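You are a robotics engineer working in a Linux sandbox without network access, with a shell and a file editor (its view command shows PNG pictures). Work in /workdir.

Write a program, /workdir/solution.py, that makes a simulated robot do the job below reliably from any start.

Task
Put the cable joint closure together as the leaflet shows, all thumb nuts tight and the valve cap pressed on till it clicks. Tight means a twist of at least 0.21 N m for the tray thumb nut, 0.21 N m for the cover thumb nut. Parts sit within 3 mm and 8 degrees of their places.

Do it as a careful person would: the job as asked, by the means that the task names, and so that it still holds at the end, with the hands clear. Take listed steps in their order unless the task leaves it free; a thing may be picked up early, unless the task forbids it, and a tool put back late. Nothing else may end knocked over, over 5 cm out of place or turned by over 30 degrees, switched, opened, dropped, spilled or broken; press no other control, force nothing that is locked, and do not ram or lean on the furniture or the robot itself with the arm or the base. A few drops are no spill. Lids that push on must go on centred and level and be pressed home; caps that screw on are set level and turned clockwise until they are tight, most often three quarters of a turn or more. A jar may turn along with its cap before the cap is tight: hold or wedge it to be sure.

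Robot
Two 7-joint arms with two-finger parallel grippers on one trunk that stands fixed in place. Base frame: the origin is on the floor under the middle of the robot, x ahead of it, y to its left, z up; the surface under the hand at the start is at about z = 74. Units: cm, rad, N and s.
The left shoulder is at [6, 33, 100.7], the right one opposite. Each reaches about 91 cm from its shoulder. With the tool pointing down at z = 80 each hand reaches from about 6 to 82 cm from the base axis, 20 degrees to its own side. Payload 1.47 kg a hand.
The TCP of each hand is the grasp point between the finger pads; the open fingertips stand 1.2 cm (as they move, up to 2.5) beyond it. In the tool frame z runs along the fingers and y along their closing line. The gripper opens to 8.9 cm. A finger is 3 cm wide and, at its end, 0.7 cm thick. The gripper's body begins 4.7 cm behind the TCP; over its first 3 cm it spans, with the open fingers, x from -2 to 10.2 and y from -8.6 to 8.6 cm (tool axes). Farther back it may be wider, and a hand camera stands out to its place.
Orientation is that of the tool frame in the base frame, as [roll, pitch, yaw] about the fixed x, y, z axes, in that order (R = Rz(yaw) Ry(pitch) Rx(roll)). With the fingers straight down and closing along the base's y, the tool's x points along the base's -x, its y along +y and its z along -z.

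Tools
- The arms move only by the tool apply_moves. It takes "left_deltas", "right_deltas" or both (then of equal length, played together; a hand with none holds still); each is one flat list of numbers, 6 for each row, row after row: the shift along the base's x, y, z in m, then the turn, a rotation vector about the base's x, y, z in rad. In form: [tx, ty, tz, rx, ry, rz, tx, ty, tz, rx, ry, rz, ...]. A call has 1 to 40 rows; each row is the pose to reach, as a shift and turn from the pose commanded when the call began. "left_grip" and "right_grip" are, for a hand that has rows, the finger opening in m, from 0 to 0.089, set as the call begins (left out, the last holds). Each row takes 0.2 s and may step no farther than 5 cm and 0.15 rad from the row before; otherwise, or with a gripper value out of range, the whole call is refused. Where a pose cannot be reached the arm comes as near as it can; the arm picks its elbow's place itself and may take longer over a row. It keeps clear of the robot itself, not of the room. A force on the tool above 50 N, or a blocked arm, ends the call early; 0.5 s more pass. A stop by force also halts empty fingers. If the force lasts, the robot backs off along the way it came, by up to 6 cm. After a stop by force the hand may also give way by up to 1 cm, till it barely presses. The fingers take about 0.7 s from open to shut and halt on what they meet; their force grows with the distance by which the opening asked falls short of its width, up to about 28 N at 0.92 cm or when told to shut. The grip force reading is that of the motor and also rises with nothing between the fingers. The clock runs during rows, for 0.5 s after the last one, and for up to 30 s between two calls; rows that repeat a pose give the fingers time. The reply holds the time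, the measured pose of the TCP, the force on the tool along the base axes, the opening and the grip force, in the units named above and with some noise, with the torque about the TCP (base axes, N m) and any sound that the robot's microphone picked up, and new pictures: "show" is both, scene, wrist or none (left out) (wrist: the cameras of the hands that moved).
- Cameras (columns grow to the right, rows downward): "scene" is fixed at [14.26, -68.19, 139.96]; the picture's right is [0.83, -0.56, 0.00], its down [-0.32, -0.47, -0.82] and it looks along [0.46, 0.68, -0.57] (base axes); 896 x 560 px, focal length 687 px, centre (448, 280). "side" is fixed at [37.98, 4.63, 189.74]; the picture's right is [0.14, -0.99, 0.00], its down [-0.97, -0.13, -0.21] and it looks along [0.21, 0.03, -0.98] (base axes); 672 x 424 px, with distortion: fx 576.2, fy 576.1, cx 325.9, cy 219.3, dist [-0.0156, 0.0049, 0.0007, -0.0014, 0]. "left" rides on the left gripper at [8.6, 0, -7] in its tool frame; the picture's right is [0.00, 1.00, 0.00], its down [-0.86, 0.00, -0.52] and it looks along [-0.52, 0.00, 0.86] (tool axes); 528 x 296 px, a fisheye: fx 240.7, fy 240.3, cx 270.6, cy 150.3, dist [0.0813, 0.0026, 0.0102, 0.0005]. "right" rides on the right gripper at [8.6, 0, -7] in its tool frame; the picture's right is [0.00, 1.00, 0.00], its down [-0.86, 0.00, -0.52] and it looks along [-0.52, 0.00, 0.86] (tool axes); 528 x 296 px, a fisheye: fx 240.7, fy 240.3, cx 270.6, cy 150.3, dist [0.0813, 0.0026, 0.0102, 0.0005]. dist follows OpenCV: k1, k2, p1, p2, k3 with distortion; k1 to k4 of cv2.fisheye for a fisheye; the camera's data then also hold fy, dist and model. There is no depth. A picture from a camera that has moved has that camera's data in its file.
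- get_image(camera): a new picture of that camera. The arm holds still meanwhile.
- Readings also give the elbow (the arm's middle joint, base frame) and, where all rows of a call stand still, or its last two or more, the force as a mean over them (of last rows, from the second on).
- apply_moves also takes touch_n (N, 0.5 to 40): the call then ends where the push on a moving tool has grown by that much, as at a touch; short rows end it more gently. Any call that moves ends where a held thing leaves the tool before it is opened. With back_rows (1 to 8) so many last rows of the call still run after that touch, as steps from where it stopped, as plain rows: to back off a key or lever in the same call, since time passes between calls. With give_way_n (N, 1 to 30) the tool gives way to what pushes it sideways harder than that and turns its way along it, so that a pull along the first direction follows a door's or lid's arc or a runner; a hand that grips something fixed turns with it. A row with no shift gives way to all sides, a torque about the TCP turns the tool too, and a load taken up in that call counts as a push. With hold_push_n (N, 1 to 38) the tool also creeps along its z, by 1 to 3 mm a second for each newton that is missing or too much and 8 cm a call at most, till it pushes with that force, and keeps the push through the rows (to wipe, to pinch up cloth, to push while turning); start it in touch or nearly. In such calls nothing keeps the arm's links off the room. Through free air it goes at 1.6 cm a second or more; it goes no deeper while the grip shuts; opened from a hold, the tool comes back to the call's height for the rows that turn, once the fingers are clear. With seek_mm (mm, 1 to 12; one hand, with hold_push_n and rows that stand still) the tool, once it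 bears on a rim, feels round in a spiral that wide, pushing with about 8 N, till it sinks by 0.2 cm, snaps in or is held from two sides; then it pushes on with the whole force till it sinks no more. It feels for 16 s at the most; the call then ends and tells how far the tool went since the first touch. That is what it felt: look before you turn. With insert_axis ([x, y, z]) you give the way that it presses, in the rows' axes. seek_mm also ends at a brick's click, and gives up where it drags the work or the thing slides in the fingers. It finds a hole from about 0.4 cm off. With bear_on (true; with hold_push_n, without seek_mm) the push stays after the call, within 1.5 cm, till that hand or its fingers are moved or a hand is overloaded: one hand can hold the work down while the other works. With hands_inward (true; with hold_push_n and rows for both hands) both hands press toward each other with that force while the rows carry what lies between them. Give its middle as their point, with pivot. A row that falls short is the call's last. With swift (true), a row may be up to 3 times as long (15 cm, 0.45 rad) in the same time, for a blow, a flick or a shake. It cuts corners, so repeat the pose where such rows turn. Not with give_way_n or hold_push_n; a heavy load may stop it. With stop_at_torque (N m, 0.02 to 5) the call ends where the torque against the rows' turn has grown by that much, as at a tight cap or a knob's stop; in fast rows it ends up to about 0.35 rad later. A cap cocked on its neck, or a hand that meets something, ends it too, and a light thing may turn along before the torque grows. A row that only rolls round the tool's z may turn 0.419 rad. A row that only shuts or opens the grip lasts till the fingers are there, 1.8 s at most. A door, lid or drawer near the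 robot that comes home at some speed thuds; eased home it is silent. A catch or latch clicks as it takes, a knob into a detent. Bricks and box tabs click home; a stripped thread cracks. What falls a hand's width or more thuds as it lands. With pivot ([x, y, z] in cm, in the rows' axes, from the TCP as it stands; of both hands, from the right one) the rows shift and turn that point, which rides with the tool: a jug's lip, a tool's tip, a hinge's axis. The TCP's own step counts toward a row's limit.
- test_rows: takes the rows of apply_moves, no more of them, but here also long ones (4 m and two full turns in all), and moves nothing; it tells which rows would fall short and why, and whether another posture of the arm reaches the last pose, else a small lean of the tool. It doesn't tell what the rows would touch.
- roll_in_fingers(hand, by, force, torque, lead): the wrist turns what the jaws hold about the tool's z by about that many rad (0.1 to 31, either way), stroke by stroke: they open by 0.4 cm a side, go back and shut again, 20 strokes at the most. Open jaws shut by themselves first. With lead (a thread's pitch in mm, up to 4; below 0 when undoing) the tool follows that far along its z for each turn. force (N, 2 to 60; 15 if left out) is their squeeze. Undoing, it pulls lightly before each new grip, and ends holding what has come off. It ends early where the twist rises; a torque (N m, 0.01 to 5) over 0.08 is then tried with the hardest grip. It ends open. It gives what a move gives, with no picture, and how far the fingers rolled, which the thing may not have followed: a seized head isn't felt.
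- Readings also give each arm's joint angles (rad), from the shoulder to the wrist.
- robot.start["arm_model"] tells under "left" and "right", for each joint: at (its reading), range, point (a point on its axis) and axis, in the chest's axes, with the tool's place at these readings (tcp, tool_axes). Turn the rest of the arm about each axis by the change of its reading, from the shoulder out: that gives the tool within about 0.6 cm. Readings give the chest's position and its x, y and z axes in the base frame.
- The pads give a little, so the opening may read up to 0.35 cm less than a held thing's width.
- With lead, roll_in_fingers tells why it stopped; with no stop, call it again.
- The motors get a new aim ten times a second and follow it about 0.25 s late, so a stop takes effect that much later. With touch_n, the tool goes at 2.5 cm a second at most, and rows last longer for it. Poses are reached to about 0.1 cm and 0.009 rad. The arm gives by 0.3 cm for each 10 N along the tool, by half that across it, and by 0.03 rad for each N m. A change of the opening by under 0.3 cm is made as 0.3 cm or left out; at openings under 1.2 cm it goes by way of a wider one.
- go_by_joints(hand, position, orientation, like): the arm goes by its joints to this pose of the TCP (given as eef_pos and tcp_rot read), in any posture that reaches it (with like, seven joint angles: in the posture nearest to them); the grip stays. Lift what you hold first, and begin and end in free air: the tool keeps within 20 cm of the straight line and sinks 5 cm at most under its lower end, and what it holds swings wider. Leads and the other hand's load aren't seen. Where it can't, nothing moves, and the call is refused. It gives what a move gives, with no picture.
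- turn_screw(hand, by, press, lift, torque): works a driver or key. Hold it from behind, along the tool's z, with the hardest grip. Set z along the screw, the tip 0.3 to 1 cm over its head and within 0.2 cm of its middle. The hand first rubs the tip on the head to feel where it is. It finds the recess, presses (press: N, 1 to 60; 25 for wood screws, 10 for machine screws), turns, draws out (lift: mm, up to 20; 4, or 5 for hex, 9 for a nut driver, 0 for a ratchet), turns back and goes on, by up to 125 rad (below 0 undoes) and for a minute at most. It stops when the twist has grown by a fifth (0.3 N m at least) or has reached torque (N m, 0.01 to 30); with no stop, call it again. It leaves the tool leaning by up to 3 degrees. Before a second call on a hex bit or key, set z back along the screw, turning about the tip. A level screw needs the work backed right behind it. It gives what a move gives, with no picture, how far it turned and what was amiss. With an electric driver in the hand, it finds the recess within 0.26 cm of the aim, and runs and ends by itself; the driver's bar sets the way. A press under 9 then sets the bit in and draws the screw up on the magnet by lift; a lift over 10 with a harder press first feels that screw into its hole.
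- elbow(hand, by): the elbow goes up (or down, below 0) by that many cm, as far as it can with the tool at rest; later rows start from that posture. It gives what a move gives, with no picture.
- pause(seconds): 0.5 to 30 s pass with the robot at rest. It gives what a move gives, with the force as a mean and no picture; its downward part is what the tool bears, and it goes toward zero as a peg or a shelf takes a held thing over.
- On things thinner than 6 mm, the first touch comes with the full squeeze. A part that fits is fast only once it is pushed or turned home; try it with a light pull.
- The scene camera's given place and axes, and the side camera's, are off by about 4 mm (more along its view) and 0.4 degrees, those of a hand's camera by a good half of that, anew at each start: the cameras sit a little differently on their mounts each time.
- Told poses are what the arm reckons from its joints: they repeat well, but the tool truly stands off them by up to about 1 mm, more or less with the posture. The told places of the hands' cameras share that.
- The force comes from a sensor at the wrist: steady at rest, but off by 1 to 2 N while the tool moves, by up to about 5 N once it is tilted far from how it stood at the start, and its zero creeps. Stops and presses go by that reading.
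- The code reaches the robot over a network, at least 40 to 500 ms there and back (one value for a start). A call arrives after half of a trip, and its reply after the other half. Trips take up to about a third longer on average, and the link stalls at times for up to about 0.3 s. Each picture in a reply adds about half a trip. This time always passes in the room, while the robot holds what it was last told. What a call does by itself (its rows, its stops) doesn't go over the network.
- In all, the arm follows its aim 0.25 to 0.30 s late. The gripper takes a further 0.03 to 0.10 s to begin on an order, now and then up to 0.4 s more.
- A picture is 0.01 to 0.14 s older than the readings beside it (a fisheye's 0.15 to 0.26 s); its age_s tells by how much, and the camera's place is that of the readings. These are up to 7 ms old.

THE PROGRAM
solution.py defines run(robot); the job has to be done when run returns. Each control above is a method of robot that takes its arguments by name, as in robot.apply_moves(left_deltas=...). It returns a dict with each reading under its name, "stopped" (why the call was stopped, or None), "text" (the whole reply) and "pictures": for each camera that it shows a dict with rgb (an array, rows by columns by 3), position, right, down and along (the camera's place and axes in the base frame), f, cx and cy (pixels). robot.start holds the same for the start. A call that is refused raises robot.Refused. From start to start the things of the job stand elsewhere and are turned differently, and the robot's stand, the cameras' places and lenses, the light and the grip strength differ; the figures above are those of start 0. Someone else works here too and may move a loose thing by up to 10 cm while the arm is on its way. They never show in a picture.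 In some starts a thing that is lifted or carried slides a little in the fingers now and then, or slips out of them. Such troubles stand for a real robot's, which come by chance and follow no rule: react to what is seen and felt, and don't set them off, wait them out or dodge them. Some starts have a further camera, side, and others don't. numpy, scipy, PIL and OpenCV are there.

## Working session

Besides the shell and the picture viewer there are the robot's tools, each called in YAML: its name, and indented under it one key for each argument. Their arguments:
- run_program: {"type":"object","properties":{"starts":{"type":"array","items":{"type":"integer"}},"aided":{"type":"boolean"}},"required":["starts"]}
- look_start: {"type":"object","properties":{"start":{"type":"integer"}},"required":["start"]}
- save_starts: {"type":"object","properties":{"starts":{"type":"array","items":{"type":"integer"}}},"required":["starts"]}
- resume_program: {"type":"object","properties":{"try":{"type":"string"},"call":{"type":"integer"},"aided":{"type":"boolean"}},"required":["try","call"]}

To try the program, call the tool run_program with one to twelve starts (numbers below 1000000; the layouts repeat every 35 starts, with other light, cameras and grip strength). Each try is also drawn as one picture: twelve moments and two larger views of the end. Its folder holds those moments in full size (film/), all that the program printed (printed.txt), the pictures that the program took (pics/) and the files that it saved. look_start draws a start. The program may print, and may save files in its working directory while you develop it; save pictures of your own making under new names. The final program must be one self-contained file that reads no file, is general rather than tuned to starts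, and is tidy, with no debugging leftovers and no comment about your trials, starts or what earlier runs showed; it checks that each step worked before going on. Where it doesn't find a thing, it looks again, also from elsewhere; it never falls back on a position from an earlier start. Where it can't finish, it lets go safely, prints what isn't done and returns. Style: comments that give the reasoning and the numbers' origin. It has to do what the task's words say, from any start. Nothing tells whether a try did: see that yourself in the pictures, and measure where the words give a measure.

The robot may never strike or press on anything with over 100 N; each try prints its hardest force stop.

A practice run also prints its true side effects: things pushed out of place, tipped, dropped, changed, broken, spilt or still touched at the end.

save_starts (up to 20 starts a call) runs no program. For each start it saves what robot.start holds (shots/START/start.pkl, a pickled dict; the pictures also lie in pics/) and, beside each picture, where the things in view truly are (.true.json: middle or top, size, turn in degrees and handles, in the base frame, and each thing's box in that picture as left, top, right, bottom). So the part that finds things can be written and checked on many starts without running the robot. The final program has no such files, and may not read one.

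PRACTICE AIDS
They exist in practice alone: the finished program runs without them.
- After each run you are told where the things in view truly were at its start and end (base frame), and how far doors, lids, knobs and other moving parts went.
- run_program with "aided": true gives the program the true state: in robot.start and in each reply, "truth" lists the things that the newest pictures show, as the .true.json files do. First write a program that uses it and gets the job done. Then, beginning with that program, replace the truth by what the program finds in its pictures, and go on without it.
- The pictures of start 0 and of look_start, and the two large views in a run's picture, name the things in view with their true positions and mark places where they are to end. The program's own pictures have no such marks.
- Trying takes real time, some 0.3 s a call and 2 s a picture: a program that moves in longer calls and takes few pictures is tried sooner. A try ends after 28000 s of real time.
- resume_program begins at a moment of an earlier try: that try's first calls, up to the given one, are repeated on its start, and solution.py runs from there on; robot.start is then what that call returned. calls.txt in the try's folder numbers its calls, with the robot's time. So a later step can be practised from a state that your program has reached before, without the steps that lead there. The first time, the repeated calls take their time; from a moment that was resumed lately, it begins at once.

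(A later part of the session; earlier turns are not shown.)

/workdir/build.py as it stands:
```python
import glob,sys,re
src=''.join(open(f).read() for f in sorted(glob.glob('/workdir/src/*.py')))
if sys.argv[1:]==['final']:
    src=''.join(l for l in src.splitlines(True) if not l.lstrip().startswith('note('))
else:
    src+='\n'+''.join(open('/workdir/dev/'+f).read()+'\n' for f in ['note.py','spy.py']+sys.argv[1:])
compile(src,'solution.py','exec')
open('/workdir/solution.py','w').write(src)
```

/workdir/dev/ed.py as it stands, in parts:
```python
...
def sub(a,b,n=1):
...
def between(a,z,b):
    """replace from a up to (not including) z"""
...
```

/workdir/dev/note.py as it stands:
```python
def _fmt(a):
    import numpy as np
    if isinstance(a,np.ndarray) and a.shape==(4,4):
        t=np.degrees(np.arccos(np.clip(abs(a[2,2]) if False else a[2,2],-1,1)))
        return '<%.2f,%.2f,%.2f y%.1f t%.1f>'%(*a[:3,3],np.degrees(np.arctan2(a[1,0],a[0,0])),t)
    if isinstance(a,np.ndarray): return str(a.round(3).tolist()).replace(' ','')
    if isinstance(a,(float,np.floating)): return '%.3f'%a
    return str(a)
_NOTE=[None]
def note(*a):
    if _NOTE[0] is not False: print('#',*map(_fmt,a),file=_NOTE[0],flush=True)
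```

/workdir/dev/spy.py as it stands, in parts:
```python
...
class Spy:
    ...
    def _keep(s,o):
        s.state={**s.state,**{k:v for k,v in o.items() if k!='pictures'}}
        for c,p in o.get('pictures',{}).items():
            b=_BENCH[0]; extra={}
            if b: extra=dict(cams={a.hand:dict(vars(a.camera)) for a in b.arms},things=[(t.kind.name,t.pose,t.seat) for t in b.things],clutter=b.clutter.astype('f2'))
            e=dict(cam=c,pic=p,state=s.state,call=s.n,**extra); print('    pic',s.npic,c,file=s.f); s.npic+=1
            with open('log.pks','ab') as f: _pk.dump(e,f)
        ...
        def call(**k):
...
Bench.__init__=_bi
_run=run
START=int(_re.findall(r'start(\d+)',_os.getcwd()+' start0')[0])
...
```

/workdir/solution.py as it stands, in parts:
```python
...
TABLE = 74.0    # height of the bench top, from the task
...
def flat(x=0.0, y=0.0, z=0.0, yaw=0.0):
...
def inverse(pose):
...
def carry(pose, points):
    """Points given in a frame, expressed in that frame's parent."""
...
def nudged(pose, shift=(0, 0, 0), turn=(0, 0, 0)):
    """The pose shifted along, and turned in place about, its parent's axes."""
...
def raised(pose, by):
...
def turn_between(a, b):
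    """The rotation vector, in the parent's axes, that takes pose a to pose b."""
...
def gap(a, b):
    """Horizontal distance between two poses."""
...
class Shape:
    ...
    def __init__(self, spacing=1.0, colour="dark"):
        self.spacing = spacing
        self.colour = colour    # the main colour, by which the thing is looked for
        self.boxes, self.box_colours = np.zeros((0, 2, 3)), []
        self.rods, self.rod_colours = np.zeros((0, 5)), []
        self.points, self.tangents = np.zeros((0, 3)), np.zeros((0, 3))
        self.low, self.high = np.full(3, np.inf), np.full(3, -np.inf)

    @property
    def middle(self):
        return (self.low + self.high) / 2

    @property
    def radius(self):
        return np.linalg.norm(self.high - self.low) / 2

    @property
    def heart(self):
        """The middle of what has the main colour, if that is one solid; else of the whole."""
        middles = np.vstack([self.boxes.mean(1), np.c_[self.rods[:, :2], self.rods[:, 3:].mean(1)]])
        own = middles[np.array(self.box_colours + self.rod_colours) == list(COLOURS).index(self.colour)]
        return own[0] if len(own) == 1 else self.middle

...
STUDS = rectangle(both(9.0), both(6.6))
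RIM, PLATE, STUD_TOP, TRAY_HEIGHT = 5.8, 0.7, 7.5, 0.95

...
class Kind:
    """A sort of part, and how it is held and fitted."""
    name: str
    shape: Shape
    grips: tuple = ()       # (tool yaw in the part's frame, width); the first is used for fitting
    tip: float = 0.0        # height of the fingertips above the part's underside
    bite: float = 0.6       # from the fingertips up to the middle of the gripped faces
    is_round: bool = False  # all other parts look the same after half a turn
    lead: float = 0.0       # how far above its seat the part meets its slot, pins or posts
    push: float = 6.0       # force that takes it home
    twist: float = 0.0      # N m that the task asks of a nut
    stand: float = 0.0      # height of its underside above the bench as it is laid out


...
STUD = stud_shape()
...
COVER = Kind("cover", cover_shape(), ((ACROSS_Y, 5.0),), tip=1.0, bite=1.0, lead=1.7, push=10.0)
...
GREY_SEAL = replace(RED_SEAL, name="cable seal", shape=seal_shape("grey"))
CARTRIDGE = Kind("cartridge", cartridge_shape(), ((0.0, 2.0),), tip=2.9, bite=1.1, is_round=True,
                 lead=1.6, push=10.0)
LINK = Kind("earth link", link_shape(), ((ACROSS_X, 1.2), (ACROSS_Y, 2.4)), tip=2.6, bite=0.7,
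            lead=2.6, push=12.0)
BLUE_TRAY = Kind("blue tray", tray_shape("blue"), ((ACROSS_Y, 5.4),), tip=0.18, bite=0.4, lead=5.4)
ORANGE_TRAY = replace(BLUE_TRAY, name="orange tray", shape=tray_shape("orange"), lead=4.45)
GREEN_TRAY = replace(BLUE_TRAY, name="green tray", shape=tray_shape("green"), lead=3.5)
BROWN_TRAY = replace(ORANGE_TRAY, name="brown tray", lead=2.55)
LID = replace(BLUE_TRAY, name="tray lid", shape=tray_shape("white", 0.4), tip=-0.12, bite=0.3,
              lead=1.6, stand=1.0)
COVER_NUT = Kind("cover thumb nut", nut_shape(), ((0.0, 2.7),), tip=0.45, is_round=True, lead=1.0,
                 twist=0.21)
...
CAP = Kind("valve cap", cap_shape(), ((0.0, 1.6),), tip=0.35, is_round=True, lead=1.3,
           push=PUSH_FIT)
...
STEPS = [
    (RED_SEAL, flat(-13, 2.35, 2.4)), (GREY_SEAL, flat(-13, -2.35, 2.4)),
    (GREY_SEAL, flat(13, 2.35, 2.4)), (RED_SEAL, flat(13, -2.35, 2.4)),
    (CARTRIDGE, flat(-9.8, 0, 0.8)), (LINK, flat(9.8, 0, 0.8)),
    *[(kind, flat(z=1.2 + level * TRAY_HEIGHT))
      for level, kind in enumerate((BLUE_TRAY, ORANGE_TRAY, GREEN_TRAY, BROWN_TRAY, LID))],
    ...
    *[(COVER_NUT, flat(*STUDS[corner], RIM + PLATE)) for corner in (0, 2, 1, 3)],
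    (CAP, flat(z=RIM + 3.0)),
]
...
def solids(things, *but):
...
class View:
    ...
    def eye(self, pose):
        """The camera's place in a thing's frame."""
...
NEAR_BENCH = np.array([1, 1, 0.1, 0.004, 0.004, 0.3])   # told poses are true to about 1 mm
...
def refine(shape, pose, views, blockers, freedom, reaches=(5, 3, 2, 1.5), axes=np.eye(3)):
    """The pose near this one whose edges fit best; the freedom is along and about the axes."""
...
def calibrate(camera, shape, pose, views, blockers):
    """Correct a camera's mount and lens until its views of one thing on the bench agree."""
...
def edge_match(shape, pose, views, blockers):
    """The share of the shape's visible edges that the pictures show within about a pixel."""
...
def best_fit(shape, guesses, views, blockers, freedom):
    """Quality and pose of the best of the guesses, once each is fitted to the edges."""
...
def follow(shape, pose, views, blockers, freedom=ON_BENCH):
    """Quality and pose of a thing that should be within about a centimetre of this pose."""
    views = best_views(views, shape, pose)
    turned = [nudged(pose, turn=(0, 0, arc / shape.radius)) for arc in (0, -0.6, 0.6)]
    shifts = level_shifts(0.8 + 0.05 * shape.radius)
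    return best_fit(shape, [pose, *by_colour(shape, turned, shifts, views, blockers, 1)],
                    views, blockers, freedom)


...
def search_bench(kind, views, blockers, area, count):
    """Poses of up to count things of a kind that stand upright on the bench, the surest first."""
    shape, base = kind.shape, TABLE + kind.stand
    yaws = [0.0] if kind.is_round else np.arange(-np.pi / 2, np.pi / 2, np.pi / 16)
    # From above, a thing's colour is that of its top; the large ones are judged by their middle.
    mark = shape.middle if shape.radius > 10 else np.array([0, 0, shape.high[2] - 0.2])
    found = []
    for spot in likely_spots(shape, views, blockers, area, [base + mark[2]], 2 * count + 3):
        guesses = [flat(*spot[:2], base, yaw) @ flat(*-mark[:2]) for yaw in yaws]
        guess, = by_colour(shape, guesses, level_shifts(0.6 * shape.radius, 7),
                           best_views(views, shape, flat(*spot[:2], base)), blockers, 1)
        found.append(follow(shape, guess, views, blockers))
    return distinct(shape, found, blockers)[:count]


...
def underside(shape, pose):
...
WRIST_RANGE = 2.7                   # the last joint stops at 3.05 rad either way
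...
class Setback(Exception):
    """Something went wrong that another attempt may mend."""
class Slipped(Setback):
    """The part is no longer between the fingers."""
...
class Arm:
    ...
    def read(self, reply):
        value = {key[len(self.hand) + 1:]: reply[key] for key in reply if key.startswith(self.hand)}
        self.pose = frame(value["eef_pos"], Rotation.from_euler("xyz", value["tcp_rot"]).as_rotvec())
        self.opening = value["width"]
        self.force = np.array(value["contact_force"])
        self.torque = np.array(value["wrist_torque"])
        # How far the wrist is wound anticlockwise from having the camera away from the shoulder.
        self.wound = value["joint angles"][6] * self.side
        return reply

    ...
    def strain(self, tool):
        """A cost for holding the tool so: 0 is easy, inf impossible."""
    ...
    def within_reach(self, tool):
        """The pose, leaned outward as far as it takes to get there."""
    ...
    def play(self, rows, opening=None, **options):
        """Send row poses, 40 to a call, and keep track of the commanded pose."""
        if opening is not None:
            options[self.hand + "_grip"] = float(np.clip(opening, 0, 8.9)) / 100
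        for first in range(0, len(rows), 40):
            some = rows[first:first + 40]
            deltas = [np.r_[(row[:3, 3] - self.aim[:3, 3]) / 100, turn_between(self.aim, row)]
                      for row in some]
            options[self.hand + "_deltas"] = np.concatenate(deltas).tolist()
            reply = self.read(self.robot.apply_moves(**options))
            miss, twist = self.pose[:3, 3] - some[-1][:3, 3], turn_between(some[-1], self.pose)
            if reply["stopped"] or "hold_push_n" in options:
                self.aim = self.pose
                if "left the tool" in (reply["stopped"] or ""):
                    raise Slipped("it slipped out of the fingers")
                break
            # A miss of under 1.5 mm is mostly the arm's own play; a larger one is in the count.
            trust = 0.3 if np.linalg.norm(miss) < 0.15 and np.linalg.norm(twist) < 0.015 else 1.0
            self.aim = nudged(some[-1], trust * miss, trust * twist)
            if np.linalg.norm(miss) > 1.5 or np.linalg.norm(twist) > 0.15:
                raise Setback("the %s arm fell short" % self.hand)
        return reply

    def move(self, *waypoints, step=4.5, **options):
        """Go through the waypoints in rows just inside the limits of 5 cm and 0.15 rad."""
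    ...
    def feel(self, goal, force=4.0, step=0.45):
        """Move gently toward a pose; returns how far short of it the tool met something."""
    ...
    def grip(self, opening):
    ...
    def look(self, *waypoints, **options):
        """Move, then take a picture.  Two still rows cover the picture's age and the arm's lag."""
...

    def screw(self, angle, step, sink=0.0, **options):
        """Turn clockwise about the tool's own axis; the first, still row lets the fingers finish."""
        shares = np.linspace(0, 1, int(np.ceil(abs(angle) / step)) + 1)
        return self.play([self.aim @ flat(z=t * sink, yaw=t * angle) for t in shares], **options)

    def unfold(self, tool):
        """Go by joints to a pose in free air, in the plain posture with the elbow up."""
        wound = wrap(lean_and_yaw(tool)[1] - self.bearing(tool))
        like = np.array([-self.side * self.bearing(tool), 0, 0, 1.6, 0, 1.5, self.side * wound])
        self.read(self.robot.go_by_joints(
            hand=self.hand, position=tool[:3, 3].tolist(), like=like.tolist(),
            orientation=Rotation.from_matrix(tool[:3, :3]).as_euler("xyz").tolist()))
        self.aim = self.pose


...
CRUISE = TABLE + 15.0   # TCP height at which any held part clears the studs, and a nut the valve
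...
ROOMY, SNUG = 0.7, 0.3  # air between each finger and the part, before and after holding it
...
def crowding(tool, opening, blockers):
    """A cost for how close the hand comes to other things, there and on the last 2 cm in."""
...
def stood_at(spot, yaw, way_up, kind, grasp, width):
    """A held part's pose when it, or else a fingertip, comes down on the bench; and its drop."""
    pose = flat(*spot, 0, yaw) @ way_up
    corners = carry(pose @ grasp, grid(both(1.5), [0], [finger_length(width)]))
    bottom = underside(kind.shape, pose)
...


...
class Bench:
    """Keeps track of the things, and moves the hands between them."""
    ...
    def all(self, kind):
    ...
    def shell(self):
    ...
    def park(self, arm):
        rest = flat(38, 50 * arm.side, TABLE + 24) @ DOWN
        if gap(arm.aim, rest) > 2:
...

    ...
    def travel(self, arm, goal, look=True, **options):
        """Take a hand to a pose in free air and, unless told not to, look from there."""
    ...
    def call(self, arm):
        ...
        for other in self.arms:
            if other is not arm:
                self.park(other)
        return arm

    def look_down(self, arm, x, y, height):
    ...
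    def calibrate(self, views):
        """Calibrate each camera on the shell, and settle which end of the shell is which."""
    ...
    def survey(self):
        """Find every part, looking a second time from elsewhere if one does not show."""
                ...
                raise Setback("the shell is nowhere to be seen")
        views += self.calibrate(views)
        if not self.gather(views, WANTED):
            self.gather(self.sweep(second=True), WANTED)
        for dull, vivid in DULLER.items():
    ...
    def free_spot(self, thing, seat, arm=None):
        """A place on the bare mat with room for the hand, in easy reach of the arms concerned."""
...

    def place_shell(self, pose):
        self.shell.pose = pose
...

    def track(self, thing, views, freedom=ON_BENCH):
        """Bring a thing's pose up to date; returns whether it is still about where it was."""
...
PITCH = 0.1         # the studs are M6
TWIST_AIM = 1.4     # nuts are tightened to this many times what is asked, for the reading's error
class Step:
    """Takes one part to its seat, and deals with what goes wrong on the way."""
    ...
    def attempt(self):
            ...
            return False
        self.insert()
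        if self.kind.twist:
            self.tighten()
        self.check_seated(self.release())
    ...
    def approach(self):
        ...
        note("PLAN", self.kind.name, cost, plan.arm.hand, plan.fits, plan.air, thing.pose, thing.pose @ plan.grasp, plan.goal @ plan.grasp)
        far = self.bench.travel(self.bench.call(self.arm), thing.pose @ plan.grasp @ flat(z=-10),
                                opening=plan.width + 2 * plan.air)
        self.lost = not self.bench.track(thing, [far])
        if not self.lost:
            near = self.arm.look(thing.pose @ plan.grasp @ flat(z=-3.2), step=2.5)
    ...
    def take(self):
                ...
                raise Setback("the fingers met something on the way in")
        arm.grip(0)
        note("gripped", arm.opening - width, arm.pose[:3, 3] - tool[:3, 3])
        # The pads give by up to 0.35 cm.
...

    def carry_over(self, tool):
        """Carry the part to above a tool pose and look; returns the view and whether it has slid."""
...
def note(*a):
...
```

```bash
cd /workdir && cp -r src /tmp/src_008 && cat > /tmp/e1.py <<'E'
exec(open('/workdir/dev/ed.py').read())
# --- dimensions
sub("5.8, 0.7, 7.5, 0.95","5.8, 0.7, 7.5, 1.0")
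sub("3.33","3.38",0)
sub("lead=4.45","lead=4.4"); sub("lead=3.5)","lead=3.4)"); sub("lead=2.55","lead=2.4"); sub("lead=1.6, stand","lead=1.4, stand")
sub("flat(-9.8, 0, 0.8)), (LINK, flat(9.8, 0, 0.8))","flat(-9.8, 0, 0.7)), (LINK, flat(9.8, 0, 0.7))")
sub("flat(z=RIM + 3.0)","flat(z=RIM + 3.15)")
# --- round parts
sub('''    @property
    def heart(self):''','''    @property
    def is_round(self):
        """Round parts look the same at any yaw, all others after half a turn."""
        return not len(self.boxes)

    @property
    def heart(self):''')
sub("    is_round: bool = False  # all other parts look the same after half a turn\n","")
sub(" is_round=True,","",0)
sub("kind.is_round","kind.shape.is_round",0)
sub("for arc in (0, -0.6, 0.6)]","for arc in arcs]")
sub("    turned = [nudged(pose, turn=(0, 0, arc","    arcs = (0,) if shape.is_round else (0, -0.6, 0.6)\n    turned = [nudged(pose, turn=(0, 0, arc")
# --- arm
sub('''        self.wound = value["joint angles"][6] * self.side
''','''        joints = value["joint angles"]
        self.wound = joints[6] * self.side
        # How far the elbow has swung aside from its highest place, from 0 to 1.
        self.swivel = abs(np.sin(joints[1]) * np.sin(joints[2]))
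''')
sub("if np.linalg.norm(miss) > 1.5 or","if np.linalg.norm(miss) > 2.5 or")
sub('''    def unfold(self, tool):''','''    def lift_elbow(self):
        """Left to itself the elbow drifts aside, until the shoulder joint meets its end stop."""
        if self.swivel > 0.3:
            self.read(self.robot.elbow(hand=self.hand, by=30))
            self.aim = self.pose

    def unfold(self, tool):''')
between("    def screw(self, angle","    def lift_elbow",'''    def screw(self, angle, step, place=None, **options):
        """Turn clockwise about the tool's axis, ending with the TCP at this place.

        The first, still row lets the fingers finish.
        """
        shift = np.zeros(3) if place is None else place - self.aim[:3, 3]
        shares = np.linspace(0, 1, int(np.ceil(abs(angle) / step)) + 1)
        return self.play([nudged(self.aim @ flat(yaw=t * angle), t * shift) for t in shares],
                         **options)

''')
sub('''                self.park(other)
        return arm''','''                self.park(other)
        arm.lift_elbow()
        return arm''')
sub("flat(38, 50 * arm.side, TABLE + 24)","flat(44, 50 * arm.side, TABLE + 24)")
sub("    pose = flat(*spot, 0, yaw) @ way_up\n","    pose = nudged(way_up, np.r_[spot, 0] - way_up[:3, 3], (0, 0, yaw))\n")
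between("    def carry_over(self, tool):",None,'''    def hover(self):
        """Go to above the part's goal and look."""
        tool = self.plan.goal @ self.plan.grasp
        return self.bench.travel(self.arm, raised(tool, max(3, CRUISE - tool[2, 3])))

    def measure_grasp(self, view):
        """Correct the grasp from a view of the held part; returns whether it has stayed put."""
        arm, shape = self.arm, self.kind.shape
        if arm.opening < self.plan.width - 0.6:
            raise Slipped("it slipped out of the fingers")
        held = arm.pose @ inverse(self.plan.grasp)
        level, free = (refine(shape, held, [view], [], np.array(freedom), (12, 8, 5, 3, 2), arm.pose[:3, :3])
                       for freedom in ([0.2, 0, 0, 0, 0, 0], [0.2, 0.03, 0.2, 0, 0.1, 0]))
        note("inhand", self.kind.name, ((level - held)[:3, 3] @ arm.pose[:3, :3])[0], (free - held)[:3, 3] @ arm.pose[:3, :3], (turn_between(held, free) @ arm.pose[:3, :3])[1], *[edge_match(shape, p, [view], []) for p in (held, level, free)])
        steady = gap(level, held) < 0.3
        self.thing.pose = nudged(held, 0.6 * (level - held)[:3, 3]) if steady else free
        self.plan.grasp = inverse(self.thing.pose) @ arm.pose
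        return steady

    def put_aside(self):
        """Stand the held part on a free spot, to take it afresh."""
        plan, blockers = self.plan, solids(self.bench.things, self.thing)
        spot = self.bench.free_spot(self.thing, self.target, self.arm)
        goals = [stood_at(spot, yaw, plan.goal, self.kind, plan.grasp, plan.width)[0]
                 for yaw in np.arange(12) * np.pi / 6]
        plan.goal = min(goals, key=lambda goal: self.arm.strain(goal @ plan.grasp)
                        + crowding(goal @ plan.grasp, plan.width + 2 * SNUG, blockers))
        self.put_down()

    def put_down(self):
        self.measure_grasp(self.hover())
        goal, tool = self.plan.goal, self.plan.goal @ self.plan.grasp
        self.arm.move(raised(tool, 2.5), step=2.5)
        if self.arm.feel(raised(tool, -0.5), force=3) > 1.5:
            self.bench.clutter = np.vstack([self.bench.clutter, goal[:3, 3]])
            raise Setback("something lies where it was to be stood")
        self.thing.pose = raised(goal, TABLE - underside(self.kind.shape, goal))
        self.release()

    def release(self):
        """Open a little, draw the fingers out and look back at the part."""
        self.arm.grip(self.plan.width + 2 * SNUG)
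        self.holding = False
        return self.arm.look(self.arm.within_reach(self.arm.aim @ flat(z=-7)), step=2.5)

    def follow_work(self, view):
        """Bring the shell's pose, and with it the goal, up to date."""
        relative = inverse(self.bench.shell.pose) @ self.plan.goal
        self.bench.track_work(view)
        self.plan.goal = self.bench.shell.pose @ relative

    def aim(self):
        """Look at the part and the work from above; returns the tool's pose with the part home."""
        view = self.hover()
        if not self.measure_grasp(view):
            raise Setback("it has slid in the fingers")
        if self.kind is not COVER:
            self.follow_work(view)
        goal = self.plan.goal
        if self.kind is COVER_NUT:
            # The cover has a millimetre of play on the studs, so the stud itself is the mark.
            goal = refine(STUD, goal, [view], solids([self.thing]),
                          np.array([0.1, 0.1, 0, 0, 0, 0]), (3, 2, 1.5))
            note("stud", goal[:3, 3] - self.plan.goal[:3, 3], edge_match(STUD, goal, [view], solids([self.thing])))
        return goal @ self.plan.grasp

    def insert(self):
        """Lower the part into its seat, feeling round for the way in if it lands on a rim."""
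        arm, kind = self.arm, self.kind
        for _ in range(2):
            tool = self.aim()
            rim = tool[2, 3] + kind.lead - 0.2
            arm.move(raised(tool, kind.lead + 0.8), step=2.5)
            arm.feel(raised(tool, -0.3))
            note("touch", kind.name, arm.pose[:3, 3] - tool[:3, 3])
            if arm.pose[2, 3] > rim:
                arm.move(arm.aim, hold_push_n=min(kind.push, 10), seek_mm=3, insert_axis=[0, 0, -1])
                note("seek", kind.name, arm.pose[:3, 3] - tool[:3, 3])
            if arm.pose[2, 3] < rim and (kind.twist or self.press(tool)):
                self.thing.pose = self.plan.goal
                return tool
        raise Setback("it did not go in")

    def press(self, tool):
        """Push until the part sinks no more; returns whether it is then home."""
        arm, heard = self.arm, ""
        for _ in range(6):
            before = arm.pose[2, 3]
            heard += arm.move(*[arm.aim] * 8, hold_push_n=self.kind.push, insert_axis=[0, 0, -1])["text"]
            note("pressed", self.kind.name, arm.pose[:3, 3] - tool[:3, 3], arm.force)
            if before - arm.pose[2, 3] < 0.1 or (arm.force[2] > 0.75 * self.kind.push and arm.pose[2, 3] < tool[2, 3] + 0.2):
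                break
        if self.kind is CAP:
            return "snap" in heard or "click" in heard
        return arm.pose[2, 3] < tool[2, 3] + 0.25

    def tighten(self, tool):
        """Run the nut down in long strokes with a light grip, then twist it tight with a hard one."""
        arm, width, aim = self.arm, self.plan.width, TWIST_AIM * self.kind.twist
        arm.screw(arm.wound + WRIST_RANGE, 0.3, hold_push_n=4)
        place = arm.pose[:3, 3].copy()
        self.holding = False
        for _ in range(14):
            arm.screw(arm.wound - WRIST_RANGE, 0.41, place, opening=width + 1.0)
            stroke = arm.wound + WRIST_RANGE
            place[2] = max(tool[2, 3], place[2] - PITCH * stroke / (2 * np.pi))
            if arm.screw(stroke, 0.41, place, opening=width - 0.45, stop_at_torque=0.1)["stopped"]:
                break
        arm.screw(min(arm.wound - 1, -0.01), 0.41, place, opening=width + 1.0)
        zero = arm.torque[2]
        curve = []
        for _ in range(30):
            arm.screw(0.04, 0.04, opening=0)
            curve.append(zero - arm.torque[2])
            if zero - arm.torque[2] >= aim:
                note("twist", np.array(curve))
                return
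        raise Setback("it turns without getting tight")

    def check_seated(self, view):
        if self.kind is not COVER:
            self.follow_work(view)
        self.thing.pose = self.plan.goal
        score, pose = best_fit(self.kind.shape, [self.plan.goal], [view], solids(self.bench.things, self.thing),
                               np.array([0.05, 0.05, 0.5, 0.01, 0.01, 0.02]))
        note("seated", self.kind.name, score, carry(inverse(self.bench.shell.pose), pose[:3, 3]) - self.seat[:3, 3], turn_between(self.plan.goal, pose))


def run(robot):
    bench = Bench(robot)
    todo = list(STEPS)
    try:
        bench.survey()
        while todo:
            Step(bench, *todo[0]).run()
            todo.pop(0)
    except (Setback, robot.Refused) as trouble:
        print("Stopped: %s.  Not fitted: %s." % (trouble, ", ".join(kind.name for kind, _ in todo)))
    for arm in bench.arms:
        bench.park(arm)
''')
sub('''        self.insert()
        if self.kind.twist:
            self.tighten()''','''        tool = self.insert()
        if self.kind.twist:
            self.tighten(tool)''')
between("    def place_shell(self, pose):","    def track(self",'''    def track_work(self, view):
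        """Measure the shell, or the cover once that hides it, and move all fitted parts along."""
        base = next((thing for thing in self.all(COVER) if thing.seat is not None), self.shell)
        if not self.track(base, [view], NEAR_BENCH):
            raise Setback("the shell is not where it was")
        origin = base.pose @ inverse(base.seat)
        for thing in self.things:
            if thing.seat is not None:
                thing.pose = origin @ thing.seat

''')
sub('''        views += self.calibrate(views)
''','''        views += self.calibrate(views)
        self.shell.seat = np.eye(4)
''')
sub('''        far = self.bench.travel(self.bench.call(self.arm), thing.pose''','''        self.bench.call(self.arm)
        if self.kind is COVER and plan.fits:
            self.follow_work(self.hover())  # once held, the cover hides the shell
        far = self.bench.travel(self.arm, thing.pose''')
sub("        arm.grip(0)\n","        arm.move(arm.aim, arm.aim, opening=0, show='wrist')\n")
E
python3 /tmp/e1.py
python3 - <<'E'
s=open('/workdir/dev/spy.py').read()
s=s.replace("            e=dict(cam=c","            st=_STEP[0]\n            if st and st.plan: extra.update(kind=st.kind.name,grasp=st.plan.grasp,goal=st.plan.goal,holding=st.holding)\n            e=dict(cam=c")
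s=s.replace("_run=run","_STEP=[None]\n_sinit=Step.__init__\ndef _si(self,*a): _sinit(self,*a); _STEP[0]=self\nStep.__init__=_si\n_run=run")
open('/workdir/dev/spy.py','w').write(s)
E
python3 build.py && python3 -m pyflakes solution.py 2>/dev/null | head; df -h /workdir | tail -1; du -sh runs
```

```text
/dev/vda        252G  2.1G   80G   3% /
404M	runs
```

run_program:
  starts: [103,104,109,111]

```text
start 103: the program ran to its end; ended at 553 s after 236 calls; force stops 2, the hardest at 50 N; side effects: cl lid is still touched; cl thumb nut is still touched; picture: runs/009_start103/film.png
truly, at the start (base frame, cm): closure shell middle [48.2, 2.5, 77.7], turned 179.0 degrees; cable seal middle [57.0, 24.4, 75.7], turned 52.0 degrees; blanking seal middle [74.8, -2.6, 75.7], turned -136.0 degrees; blanking seal middle [72.3, 2.7, 75.7], turned 166.0 degrees; cable seal middle [74.6, 16.3, 75.7], turned -77.0 degrees; desiccant cartridge middle [76.4, -24.4, 76.3], turned -92.0 degrees; earth link middle [72.8, -16.4, 76.0], turned 131.0 degrees; splice tray middle [53.2, -26.4, 74.5], turned 13.0 degrees; splice tray middle [80.8, -41.7, 74.5], turned -174.0 degrees; splice tray middle [54.6, -40.0, 74.5], turned -107.0 degrees; splice tray middle [54.1, -12.6, 74.5], turned -13.0 degrees; tray lid middle [86.5, -29.2, 75.2], turned 6.0 degrees; closure cover middle [68.0, 41.9, 76.1], turned 9.0 degrees; tray thumb nut middle [57.9, 16.9, 74.8], turned 13.0 degrees; cover thumb nut middle [71.5, 25.1, 74.8], turned -69.0 degrees; cover thumb nut middle [69.7, 10.8, 74.8], turned -103.0 degrees
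truly, at the end (base frame, cm): closure shell middle [43.5, 50.1, 93.6], turned -177.0 degrees; cable seal middle [56.4, 53.1, 94.0], turned 3.0 degrees; blanking seal middle [30.4, 51.7, 93.8], turned -177.0 degrees; blanking seal middle [56.6, 48.5, 94.0], turned -177.0 degrees; cable seal middle [30.6, 47.1, 93.9], turned -177.0 degrees; desiccant cartridge middle [53.3, 50.6, 93.0], turned -59.0 degrees; earth link middle [33.6, 49.6, 92.6], turned -177.0 degrees; splice tray middle [43.6, 50.1, 91.6], turned 3.0 degrees; splice tray middle [43.6, 50.1, 92.6], turned -177.0 degrees; splice tray middle [43.5, 50.1, 93.5], turned -178.0 degrees; splice tray middle [43.5, 50.1, 94.5], turned 3.0 degrees; tray lid middle [43.5, 50.1, 95.2], turned 3.0 degrees; closure cover middle [68.0, 41.9, 76.1], turned 9.0 degrees; tray thumb nut middle [43.5, 50.1, 96.2], turned -14.0 degrees; cover thumb nut middle [71.5, 25.1, 74.8], turned -69.0 degrees; cover thumb nut middle [69.7, 10.8, 74.8], turned -103.0 degrees
tray thumb nut: it turns without getting tight
tray thumb nut: the shell is not where it was
tray thumb nut: the left arm fell short
tray thumb nut: the left arm fell short
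tray thumb nut: the left arm fell short
tray thumb nut: the left arm fell short
tray thumb nut: the left arm fell short
tray thumb nut: something lies where it was to be stood
tray thumb nut: the left arm fell short
tray thumb nut: something lies where it was to be stood
Stopped: the tray thumb nut would not go to its place.  Not fitted: tray thumb nut, cover, cover thumb nut, cover thumb nut, cover thumb nut, cover thumb nut, valve cap.

start 104: the program ran to its end; ended at 713 s after 305 calls; force stops 4, the hardest at 57 N; side effects: cl thumb nut is still touched; picture: runs/009_start104/film.png
truly, at the start (base frame, cm): closure shell middle [56.0, -9.0, 77.7], turned -90.0 degrees; cable seal middle [73.4, 1.6, 75.7], turned 8.0 degrees; blanking seal middle [42.0, -17.1, 75.7], turned -66.0 degrees; blanking seal middle [83.0, -37.5, 75.7], turned -138.0 degrees; cable seal middle [42.1, -10.1, 75.7], turned -149.0 degrees; desiccant cartridge middle [33.4, -25.4, 76.3], turned -9.0 degrees; earth link middle [71.5, -19.4, 76.0], turned -57.0 degrees; splice tray middle [45.0, -40.1, 74.5], turned -171.0 degrees; splice tray middle [72.5, -31.5, 74.5], turned 87.0 degrees; splice tray middle [57.1, -48.5, 74.5], turned -92.0 degrees; splice tray middle [52.2, -29.0, 74.5], turned -166.0 degrees; tray lid middle [78.3, -48.2, 75.2], turned -34.0 degrees; closure cover middle [43.8, 25.2, 76.1], turned -1.0 degrees; tray thumb nut middle [62.7, 18.9, 74.8], turned 16.0 degrees; cover thumb nut middle [68.2, -8.7, 74.8], turned -126.0 degrees; cover thumb nut middle [38.9, -3.6, 74.8], turned 73.0 degrees
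truly, at the end (base frame, cm): closure shell middle [43.6, 50.0, 93.6], turned -89.0 degrees; cable seal middle [46.0, 37.0, 93.9], turned 91.0 degrees; blanking seal middle [45.7, 63.0, 94.0], turned -89.0 degrees; blanking seal middle [41.5, 36.9, 93.9], turned -89.0 degrees; cable seal middle [41.1, 63.0, 94.0], turned -89.0 degrees; desiccant cartridge middle [43.5, 59.8, 93.0], turned 26.0 degrees; earth link middle [43.7, 40.2, 92.6], turned -89.0 degrees; splice tray middle [43.6, 50.0, 91.6], turned -89.0 degrees; splice tray middle [43.7, 50.0, 92.6], turned 91.0 degrees; splice tray middle [43.6, 50.0, 93.6], turned 91.0 degrees; splice tray middle [43.6, 50.0, 94.6], turned -89.0 degrees; tray lid middle [43.7, 50.0, 95.3], turned 91.0 degrees; closure cover middle [43.8, 25.1, 76.1], turned -1.0 degrees; tray thumb nut middle [43.6, 50.0, 96.3], turned -15.0 degrees; cover thumb nut middle [68.2, -8.7, 74.8], turned -126.0 degrees; cover thumb nut middle [39.2, -3.7, 74.8], turned 77.0 degrees
cable seal: it is not where it was
tray lid: it did not go in
tray thumb nut: it turns without getting tight
tray thumb nut: it is not where it was
tray thumb nut: the fingers did not close on it
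tray thumb nut: it is not where it was
tray thumb nut: the shell is not where it was
tray thumb nut: something lies where it was to be stood
tray thumb nut: something lies where it was to be stood
tray thumb nut: something lies where it was to be stood
tray thumb nut: the left arm fell short
tray thumb nut: something lies where it was to be stood
Stopped: the tray thumb nut would not go to its place.  Not fitted: tray thumb nut, cover, cover thumb nut, cover thumb nut, cover thumb nut, cover thumb nut, valve cap.

start 109: the program ran to its end; ended at 555 s after 254 calls; force stops 4, the hardest at 66 N; side effects: cl thumb nut is still touched; picture: runs/009_start109/film.png
truly, at the start (base frame, cm): closure shell middle [56.0, 6.0, 77.7], turned -90.0 degrees; cable seal middle [71.9, 12.2, 75.7], turned 153.0 degrees; blanking seal middle [68.3, 5.1, 75.7], turned -11.0 degrees; blanking seal middle [31.7, -2.1, 75.7], turned 156.0 degrees; cable seal middle [42.2, 14.1, 75.7], turned -23.0 degrees; desiccant cartridge middle [63.9, -24.0, 76.3], turned 36.0 degrees; earth link middle [68.1, -12.6, 76.0], turned -35.0 degrees; splice tray middle [53.5, -24.0, 74.5], turned 2.0 degrees; splice tray middle [75.3, -23.6, 74.5], turned 172.0 degrees; splice tray middle [44.7, -36.0, 74.5], turned -116.0 degrees; splice tray middle [56.7, -13.7, 74.5], turned -1.0 degrees; tray lid middle [63.2, -36.9, 75.2], turned 4.0 degrees; closure cover middle [61.4, 35.2, 76.1], turned 5.0 degrees; tray thumb nut middle [83.7, 33.3, 74.8], turned -178.0 degrees; cover thumb nut middle [41.5, 0.7, 74.8], turned 141.0 degrees; cover thumb nut middle [73.3, -1.5, 74.8], turned -58.0 degrees
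truly, at the end (base frame, cm): closure shell middle [43.4, 50.0, 93.5], turned -134.0 degrees; cable seal middle [36.0, 39.1, 93.2], turned 46.0 degrees; blanking seal middle [32.7, 42.3, 93.1], turned -134.0 degrees; blanking seal middle [54.1, 57.8, 94.6], turned -134.0 degrees; cable seal middle [50.8, 61.0, 94.4], turned 46.0 degrees; desiccant cartridge middle [50.3, 57.1, 93.4], turned 22.0 degrees; earth link middle [36.6, 43.0, 92.1], turned -134.0 degrees; splice tray middle [43.7, 50.0, 91.5], turned 46.0 degrees; splice tray middle [43.6, 50.0, 92.5], turned -134.0 degrees; splice tray middle [43.5, 50.0, 93.5], turned -134.0 degrees; splice tray middle [43.4, 50.0, 94.5], turned 46.0 degrees; tray lid middle [43.4, 50.0, 95.2], turned 46.0 degrees; closure cover middle [61.4, 35.2, 76.1], turned 5.0 degrees; tray thumb nut middle [43.3, 50.0, 96.1], turned 106.0 degrees; cover thumb nut middle [42.6, -0.3, 74.8], turned 141.0 degrees; cover thumb nut middle [73.3, -1.5, 74.8], turned -58.0 degrees
blanking seal: it is not where it was
tray thumb nut: it turns without getting tight
tray thumb nut: the shell is not where it was
tray thumb nut: something lies where it was to be stood
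tray thumb nut: something lies where it was to be stood
tray thumb nut: something lies where it was to be stood
tray thumb nut: something lies where it was to be stood
tray thumb nut: the left arm fell short
tray thumb nut: the left arm fell short
tray thumb nut: the left arm fell short
Stopped: the tray thumb nut would not go to its place.  Not fitted: tray thumb nut, cover, cover thumb nut, cover thumb nut, cover thumb nut, cover thumb nut, valve cap.

start 111: the program ran to its end; ended at 518 s after 231 calls; force stops 4, the hardest at 56 N; side effects: cl lid is still touched; cl thumb nut is still touched; picture: runs/009_start111/film.png
truly, at the start (base frame, cm): closure shell middle [56.0, 6.0, 77.7], turned -90.0 degrees; cable seal middle [68.0, 15.4, 75.7], turned -28.0 degrees; blanking seal middle [68.0, 9.5, 75.7], turned 177.0 degrees; blanking seal middle [57.1, 25.1, 75.7], turned 56.0 degrees; cable seal middle [52.3, 30.2, 75.7], turned -171.0 degrees; desiccant cartridge middle [76.4, -30.7, 76.3], turned -80.0 degrees; earth link middle [69.6, -11.1, 76.0], turned -147.0 degrees; splice tray middle [42.4, -20.8, 74.5], turned 1.0 degrees; splice tray middle [63.3, -22.3, 74.5], turned -17.0 degrees; splice tray middle [44.8, -40.2, 74.5], turned 5.0 degrees; splice tray middle [38.5, -7.3, 74.5], turned -68.0 degrees; tray lid middle [62.6, -34.8, 75.2], turned -7.0 degrees; closure cover middle [70.7, 41.7, 76.1], turned 4.0 degrees; tray thumb nut middle [68.7, 23.4, 74.8], turned -139.0 degrees; cover thumb nut middle [42.4, 8.1, 74.8], turned 84.0 degrees; cover thumb nut middle [33.9, 6.8, 74.8], turned 167.0 degrees
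truly, at the end (base frame, cm): closure shell middle [43.6, 49.9, 93.5], turned -114.0 degrees; cable seal middle [40.4, 37.1, 93.6], turned -114.0 degrees; blanking seal middle [36.2, 39.0, 93.3], turned -114.0 degrees; blanking seal middle [50.9, 60.9, 94.3], turned 67.0 degrees; cable seal middle [46.6, 62.7, 94.0], turned -114.0 degrees; desiccant cartridge middle [47.5, 58.9, 93.1], turned -42.0 degrees; earth link middle [39.7, 40.9, 92.3], turned -114.0 degrees; splice tray middle [43.8, 50.0, 91.5], turned 66.0 degrees; splice tray middle [43.8, 49.9, 92.5], turned 66.0 degrees; splice tray middle [43.7, 49.8, 93.4], turned 66.0 degrees; splice tray middle [43.6, 49.9, 94.4], turned -113.0 degrees; tray lid middle [43.5, 49.9, 95.1], turned 67.0 degrees; closure cover middle [70.7, 41.7, 76.1], turned 4.0 degrees; tray thumb nut middle [43.4, 49.9, 96.1], turned 164.0 degrees; cover thumb nut middle [41.8, 8.9, 74.8], turned 78.0 degrees; cover thumb nut middle [33.9, 6.8, 74.8], turned 167.0 degrees
tray thumb nut: it turns without getting tight
tray thumb nut: the shell is not where it was
tray thumb nut: the left arm fell short
tray thumb nut: the left arm fell short
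tray thumb nut: something lies where it was to be stood
tray thumb nut: something lies where it was to be stood
tray thumb nut: something lies where it was to be stood
tray thumb nut: the left arm fell short
tray thumb nut: the left arm fell short
tray thumb nut: something lies where it was to be stood
Stopped: the tray thumb nut would not go to its place.  Not fitted: tray thumb nut, cover, cover thumb nut, cover thumb nut, cover thumb nut, cover thumb nut, valve cap.
```

```bash
cd /workdir && n=$(grep -n "touch tray thumb nut" runs/009_start111/trace.txt | head -1 | cut -d: -f1); sed -n "$((n-1)),$((n+52))p" runs/009_start111/trace.txt | sed 's/ q=\[[^]]*\]*//; s/left_grip/grip/' | cut -c1-170
```

```text
150 t=353.2 touch_n=4.0 left=5x[-0.01,0.01,-2.11,0.0,-0.0,-0.0] -> p=[56.07,5.99,83.06] F=[-0.7,-0.1,-0.2] Tz=-0.01 w=2.72 g=28.0 !! stopped in row 5 (left hand): touch
# touch tray thumb nut [-0.05,-0.024,0.518]
151 t=356.7 hold_push_n=4 left=14x[0.0,0.0,0.0,-0.0,-0.01,2.67] -> p=[56.05,5.98,83.0] F=[-3.9,0.8,2.2] Tz=0.0 w=2.72 g=28.2
152 t=360.9 grip=0.037 left=14x[0.0,0.0,0.0,-0.0,0.0,-1.17] -> p=[56.17,6.02,82.87] F=[-0.6,-0.5,-0.2] Tz=-0.01 w=3.77 g=0.1
153 t=365.4 stop_at_torque=0.1 grip=0.0225 left=14x[-0.12,-0.04,0.05,0.0,-0.0,1.27] -> p=[56.1,5.99,82.76] F=[2.6,0.6,-0.1] Tz=0.02 w=2.76 g=16.1
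154 t=369.0 grip=0.037 left=14x[-0.05,-0.01,0.16,-0.0,0.0,-1.26] -> p=[55.93,5.97,83.1] F=[-0.8,0.1,-0.2] Tz=0.0 w=3.68 g=0.2
155 t=373.1 stop_at_torque=0.1 grip=0.0225 left=14x[0.12,0.01,-0.26,-0.0,-0.01,1.23] -> p=[56.08,5.99,83.01] F=[-0.1,1.5,3.1] Tz=0.02 w=2.8 g=16.5
156 t=377.2 grip=0.037 left=14x[-0.03,-0.01,-0.17,-0.0,0.0,-1.23] -> p=[56.02,5.98,82.63] F=[-1.0,0.0,0.1] Tz=-0.02 w=3.72 g=0.0
157 t=383.0 stop_at_torque=0.1 grip=0.0225 left=14x[0.03,0.0,0.13,0.0,-0.01,1.25] -> p=[56.02,6.01,82.55] F=[-0.3,-1.1,-5.2] Tz=-0.03 w=2.72 g=16.5
158 t=388.3 grip=0.037 left=14x[0.03,-0.03,0.21,0.01,0.01,-1.27] -> p=[56.08,5.98,82.94] F=[-0.6,-0.4,-0.3] Tz=-0.02 w=3.72 g=0.0
159 t=393.2 stop_at_torque=0.1 grip=0.0225 left=14x[-0.03,0.0,-0.26,-0.01,-0.01,1.26] -> p=[56.05,6.01,82.84] F=[-3.9,1.7,1.8] Tz=0.01 w=2.8 g=16.0
160 t=397.3 grip=0.037 left=14x[0.0,-0.03,-0.16,0.01,0.01,-1.27] -> p=[56.04,5.95,82.52] F=[-0.9,-0.5,-0.5] Tz=-0.01 w=3.72 g=0.1
161 t=401.6 stop_at_torque=0.1 grip=0.0225 left=14x[0.01,0.03,0.08,-0.02,-0.01,1.26] -> p=[56.12,6.02,82.42] F=[-0.8,2.4,-0.5] Tz=-0.03 w=2.72 g=14.7
162 t=405.2 grip=0.037 left=14x[-0.07,-0.04,0.18,0.01,0.01,-1.26] -> p=[56.05,5.94,82.86] F=[-0.9,-0.4,-0.1] Tz=0.0 w=3.77 g=0.1
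163 t=409.7 stop_at_torque=0.1 grip=0.0225 left=14x[0.0,0.04,-0.32,-0.01,-0.01,1.25] -> p=[56.07,5.98,82.68] F=[-1.2,1.8,2.8] Tz=0.02 w=2.8 g=16.1
164 t=414.1 grip=0.037 left=14x[-0.01,0.0,-0.04,0.01,0.01,-1.26] -> p=[56.02,5.91,82.46] F=[-1.0,-0.4,-0.3] Tz=-0.02 w=3.72 g=0.1
165 t=418.6 stop_at_torque=0.1 grip=0.0225 left=14x[0.01,0.02,0.02,-0.01,-0.01,1.26] -> p=[55.93,5.91,82.38] F=[-0.9,0.2,-0.6] Tz=-0.08 w=2.72 g=15.4 !! stopped in row 13
166 t=420.8 grip=0.037 left=7x[0.12,0.07,0.16,-0.03,-0.02,2.42] -> p=[56.06,5.96,82.51] F=[-0.3,-0.4,-0.5] Tz=0.0 w=3.64 g=0.1
167 t=422.1 grip=0.0 left=2x[0.0,0.0,0.0,0.0,0.0,-0.04] -> p=[56.04,6.0,82.54] F=[-0.9,-0.2,-0.4] Tz=0.09 w=2.8 g=28.0
168 t=423.2 grip=0.0 left=2x[0.0,0.0,0.0,0.0,0.0,-0.04] -> p=[56.04,6.0,82.54] F=[-1.1,-0.5,-0.4] Tz=0.07 w=2.8 g=27.6
169 t=424.2 grip=0.0 left=2x[0.0,0.0,0.0,0.0,0.0,-0.04] -> p=[56.04,5.99,82.54] F=[-1.2,-0.3,-0.3] Tz=0.06 w=2.8 g=28.0
170 t=425.3 grip=0.0 left=2x[0.0,0.0,0.0,0.0,0.0,-0.04] -> p=[56.04,5.99,82.54] F=[-0.8,-0.8,-0.6] Tz=0.08 w=2.8 g=27.3
171 t=426.4 grip=0.0 left=2x[0.0,0.0,0.0,0.0,0.0,-0.04] -> p=[56.04,5.99,82.54] F=[-0.6,-0.2,-0.6] Tz=0.08 w=2.8 g=27.9
172 t=427.4 grip=0.0 left=2x[0.0,0.0,0.0,0.0,0.0,-0.04] -> p=[56.04,5.99,82.53] F=[-0.9,-0.5,-0.6] Tz=0.16 w=2.8 g=28.0
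173 t=428.5 grip=0.0 left=2x[0.0,0.0,0.0,0.0,0.0,-0.04] -> p=[56.05,5.99,82.53] F=[-1.2,-0.4,-0.2] Tz=0.13 w=2.8 g=27.9
174 t=429.6 grip=0.0 left=2x[0.0,0.0,0.0,0.0,0.0,-0.04] -> p=[56.05,5.98,82.53] F=[-0.5,-0.4,-0.5] Tz=0.19 w=2.8 g=27.8
175 t=430.7 grip=0.0 left=2x[0.0,0.0,0.0,0.0,0.0,-0.04] -> p=[56.05,5.98,82.53] F=[-1.8,-0.5,-0.2] Tz=0.14 w=2.8 g=27.8
176 t=431.8 grip=0.0 left=2x[0.0,0.0,0.0,0.0,0.0,-0.04] -> p=[56.05,5.98,82.53] F=[-1.3,-0.6,-0.6] Tz=0.23 w=2.8 g=28.3
177 t=432.8 grip=0.0 left=2x[0.0,0.0,0.0,0.0,0.0,-0.04] -> p=[56.05,5.98,82.53] F=[-0.5,-0.6,-0.2] Tz=0.2 w=2.8 g=27.9
178 t=433.9 grip=0.0 left=2x[0.0,0.0,0.0,0.0,0.0,-0.04] -> p=[56.05,5.98,82.53] F=[-1.0,-0.4,-0.7] Tz=0.16 w=2.8 g=27.8
179 t=435.0 grip=0.0 left=2x[0.0,0.0,0.0,0.0,0.0,-0.04] -> p=[56.06,5.97,82.53] F=[-0.2,-0.5,-0.4] Tz=0.21 w=2.8 g=28.3
180 t=436.0 grip=0.0 left=2x[0.0,0.0,0.0,0.0,0.0,-0.04] -> p=[56.05,5.98,82.52] F=[-0.7,-0.4,-0.5] Tz=0.19 w=2.8 g=28.3
181 t=437.2 grip=0.0 left=2x[0.0,0.0,0.0,0.0,0.0,-0.04] -> p=[56.06,5.96,82.52] F=[-1.0,-0.7,-0.5] Tz=0.19 w=2.8 g=27.9
182 t=438.3 grip=0.0 left=2x[0.0,0.0,0.0,0.0,0.0,-0.04] -> p=[56.07,5.96,82.52] F=[-0.8,-0.8,-0.5] Tz=0.11 w=2.8 g=28.5
183 t=439.4 grip=0.0 left=2x[0.0,0.0,0.0,0.0,0.0,-0.04] -> p=[56.07,5.96,82.52] F=[-0.5,-0.5,-0.4] Tz=0.1 w=2.76 g=28.0
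184 t=440.4 grip=0.0 left=2x[0.0,0.0,0.0,0.0,0.0,-0.04] -> p=[56.07,5.95,82.52] F=[-0.9,0.1,-0.4] Tz=0.1 w=2.76 g=27.6
185 t=441.6 grip=0.0 left=2x[0.0,0.0,0.0,0.0,0.0,-0.04] -> p=[56.08,5.95,82.51] F=[-0.8,-0.2,-0.3] Tz=0.04 w=2.76 g=28.0
186 t=442.7 grip=0.0 left=2x[0.0,0.0,0.0,0.0,0.0,-0.04] -> p=[56.11,5.93,82.51] F=[0.2,-0.8,-0.3] Tz=0.11 w=2.72 g=27.9
187 t=443.7 grip=0.0 left=2x[0.0,0.0,0.0,0.0,0.0,-0.04] -> p=[56.11,5.93,82.51] F=[0.1,-2.0,-0.3] Tz=0.26 w=2.67 g=28.1
188 t=444.8 grip=0.0 left=2x[0.0,0.0,0.0,0.0,0.0,-0.04] -> p=[56.09,5.93,82.51] F=[0.4,-2.9,-0.4] Tz=0.3 w=2.72 g=28.4
189 t=445.9 grip=0.0 left=2x[0.0,0.0,0.0,0.0,0.0,-0.04] -> p=[56.09,5.93,82.51] F=[-0.9,-1.4,-0.5] Tz=0.29 w=2.72 g=28.0
190 t=447.0 grip=0.0 left=2x[0.0,0.0,0.0,0.0,0.0,-0.04] -> p=[56.09,5.91,82.51] F=[0.2,-2.1,-0.3] Tz=0.28 w=2.72 g=28.2
191 t=448.1 grip=0.0 left=2x[0.0,0.0,0.0,0.0,0.0,-0.04] -> p=[56.08,5.92,82.51] F=[-0.1,-3.2,-0.4] Tz=0.32 w=2.72 g=27.8
192 t=449.2 grip=0.0 left=2x[0.0,0.0,0.0,0.0,0.0,-0.04] -> p=[56.08,5.91,82.51] F=[-1.5,-1.3,0.0] Tz=0.36 w=2.72 g=27.6
193 t=450.2 grip=0.0 left=2x[0.0,0.0,0.0,0.0,0.0,-0.04] -> p=[56.07,5.92,82.51] F=[0.2,-2.8,-0.4] Tz=0.39 w=2.72 g=28.1
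194 t=451.3 grip=0.0 left=2x[0.0,0.0,0.0,0.0,0.0,-0.04] -> p=[56.06,5.92,82.51] F=[-1.0,-1.1,0.0] Tz=0.35 w=2.76 g=27.6
195 t=453.1 grip=0.0 left=2x[0.0,0.0,0.0,0.0,0.0,-0.04] -> p=[56.05,5.93,82.5] F=[-0.8,-0.2,-1.1] Tz=0.26 w=2.76 g=27.9
196 t=454.2 grip=0.0 left=2x[0.0,0.0,0.0,0.0,0.0,-0.04] -> p=[56.03,5.95,82.51] F=[-0.8,-0.5,-3.3] Tz=0.25 w=2.76 g=28.0
# SETBACK tray thumb nut it turns without getting tight
# PLAN tray thumb nut 0.995 left True 0.700 <56.10,6.00,79.61 y0.3 t0.3> <56.09,6.00,82.54 y30.3 t179.7> <56.09,6.00,82.54 y30.3 t179.7>
197 t=458.5 swift=True grip=0.041 left=10x[-0.01,0.05,10.03,-0.01,-0.01,1.36] -> p=[56.02,6.0,92.58] F=[-0.7,-0.1,-0.6] Tz=-0.01 w=4.07 g=0.0
    pic 77 left
# track tray thumb nut 0.792 <56.06,6.14,79.61 y0.1 t0.3> [-0.044,0.137,0.0]
198 t=460.3 left=5x[0.01,0.13,-6.84,-0.0,-0.0,0.01] -> p=[56.04,6.16,85.74] F=[-0.7,-0.3,-0.3] Tz=-0.01 w=4.07 g=0.1
```

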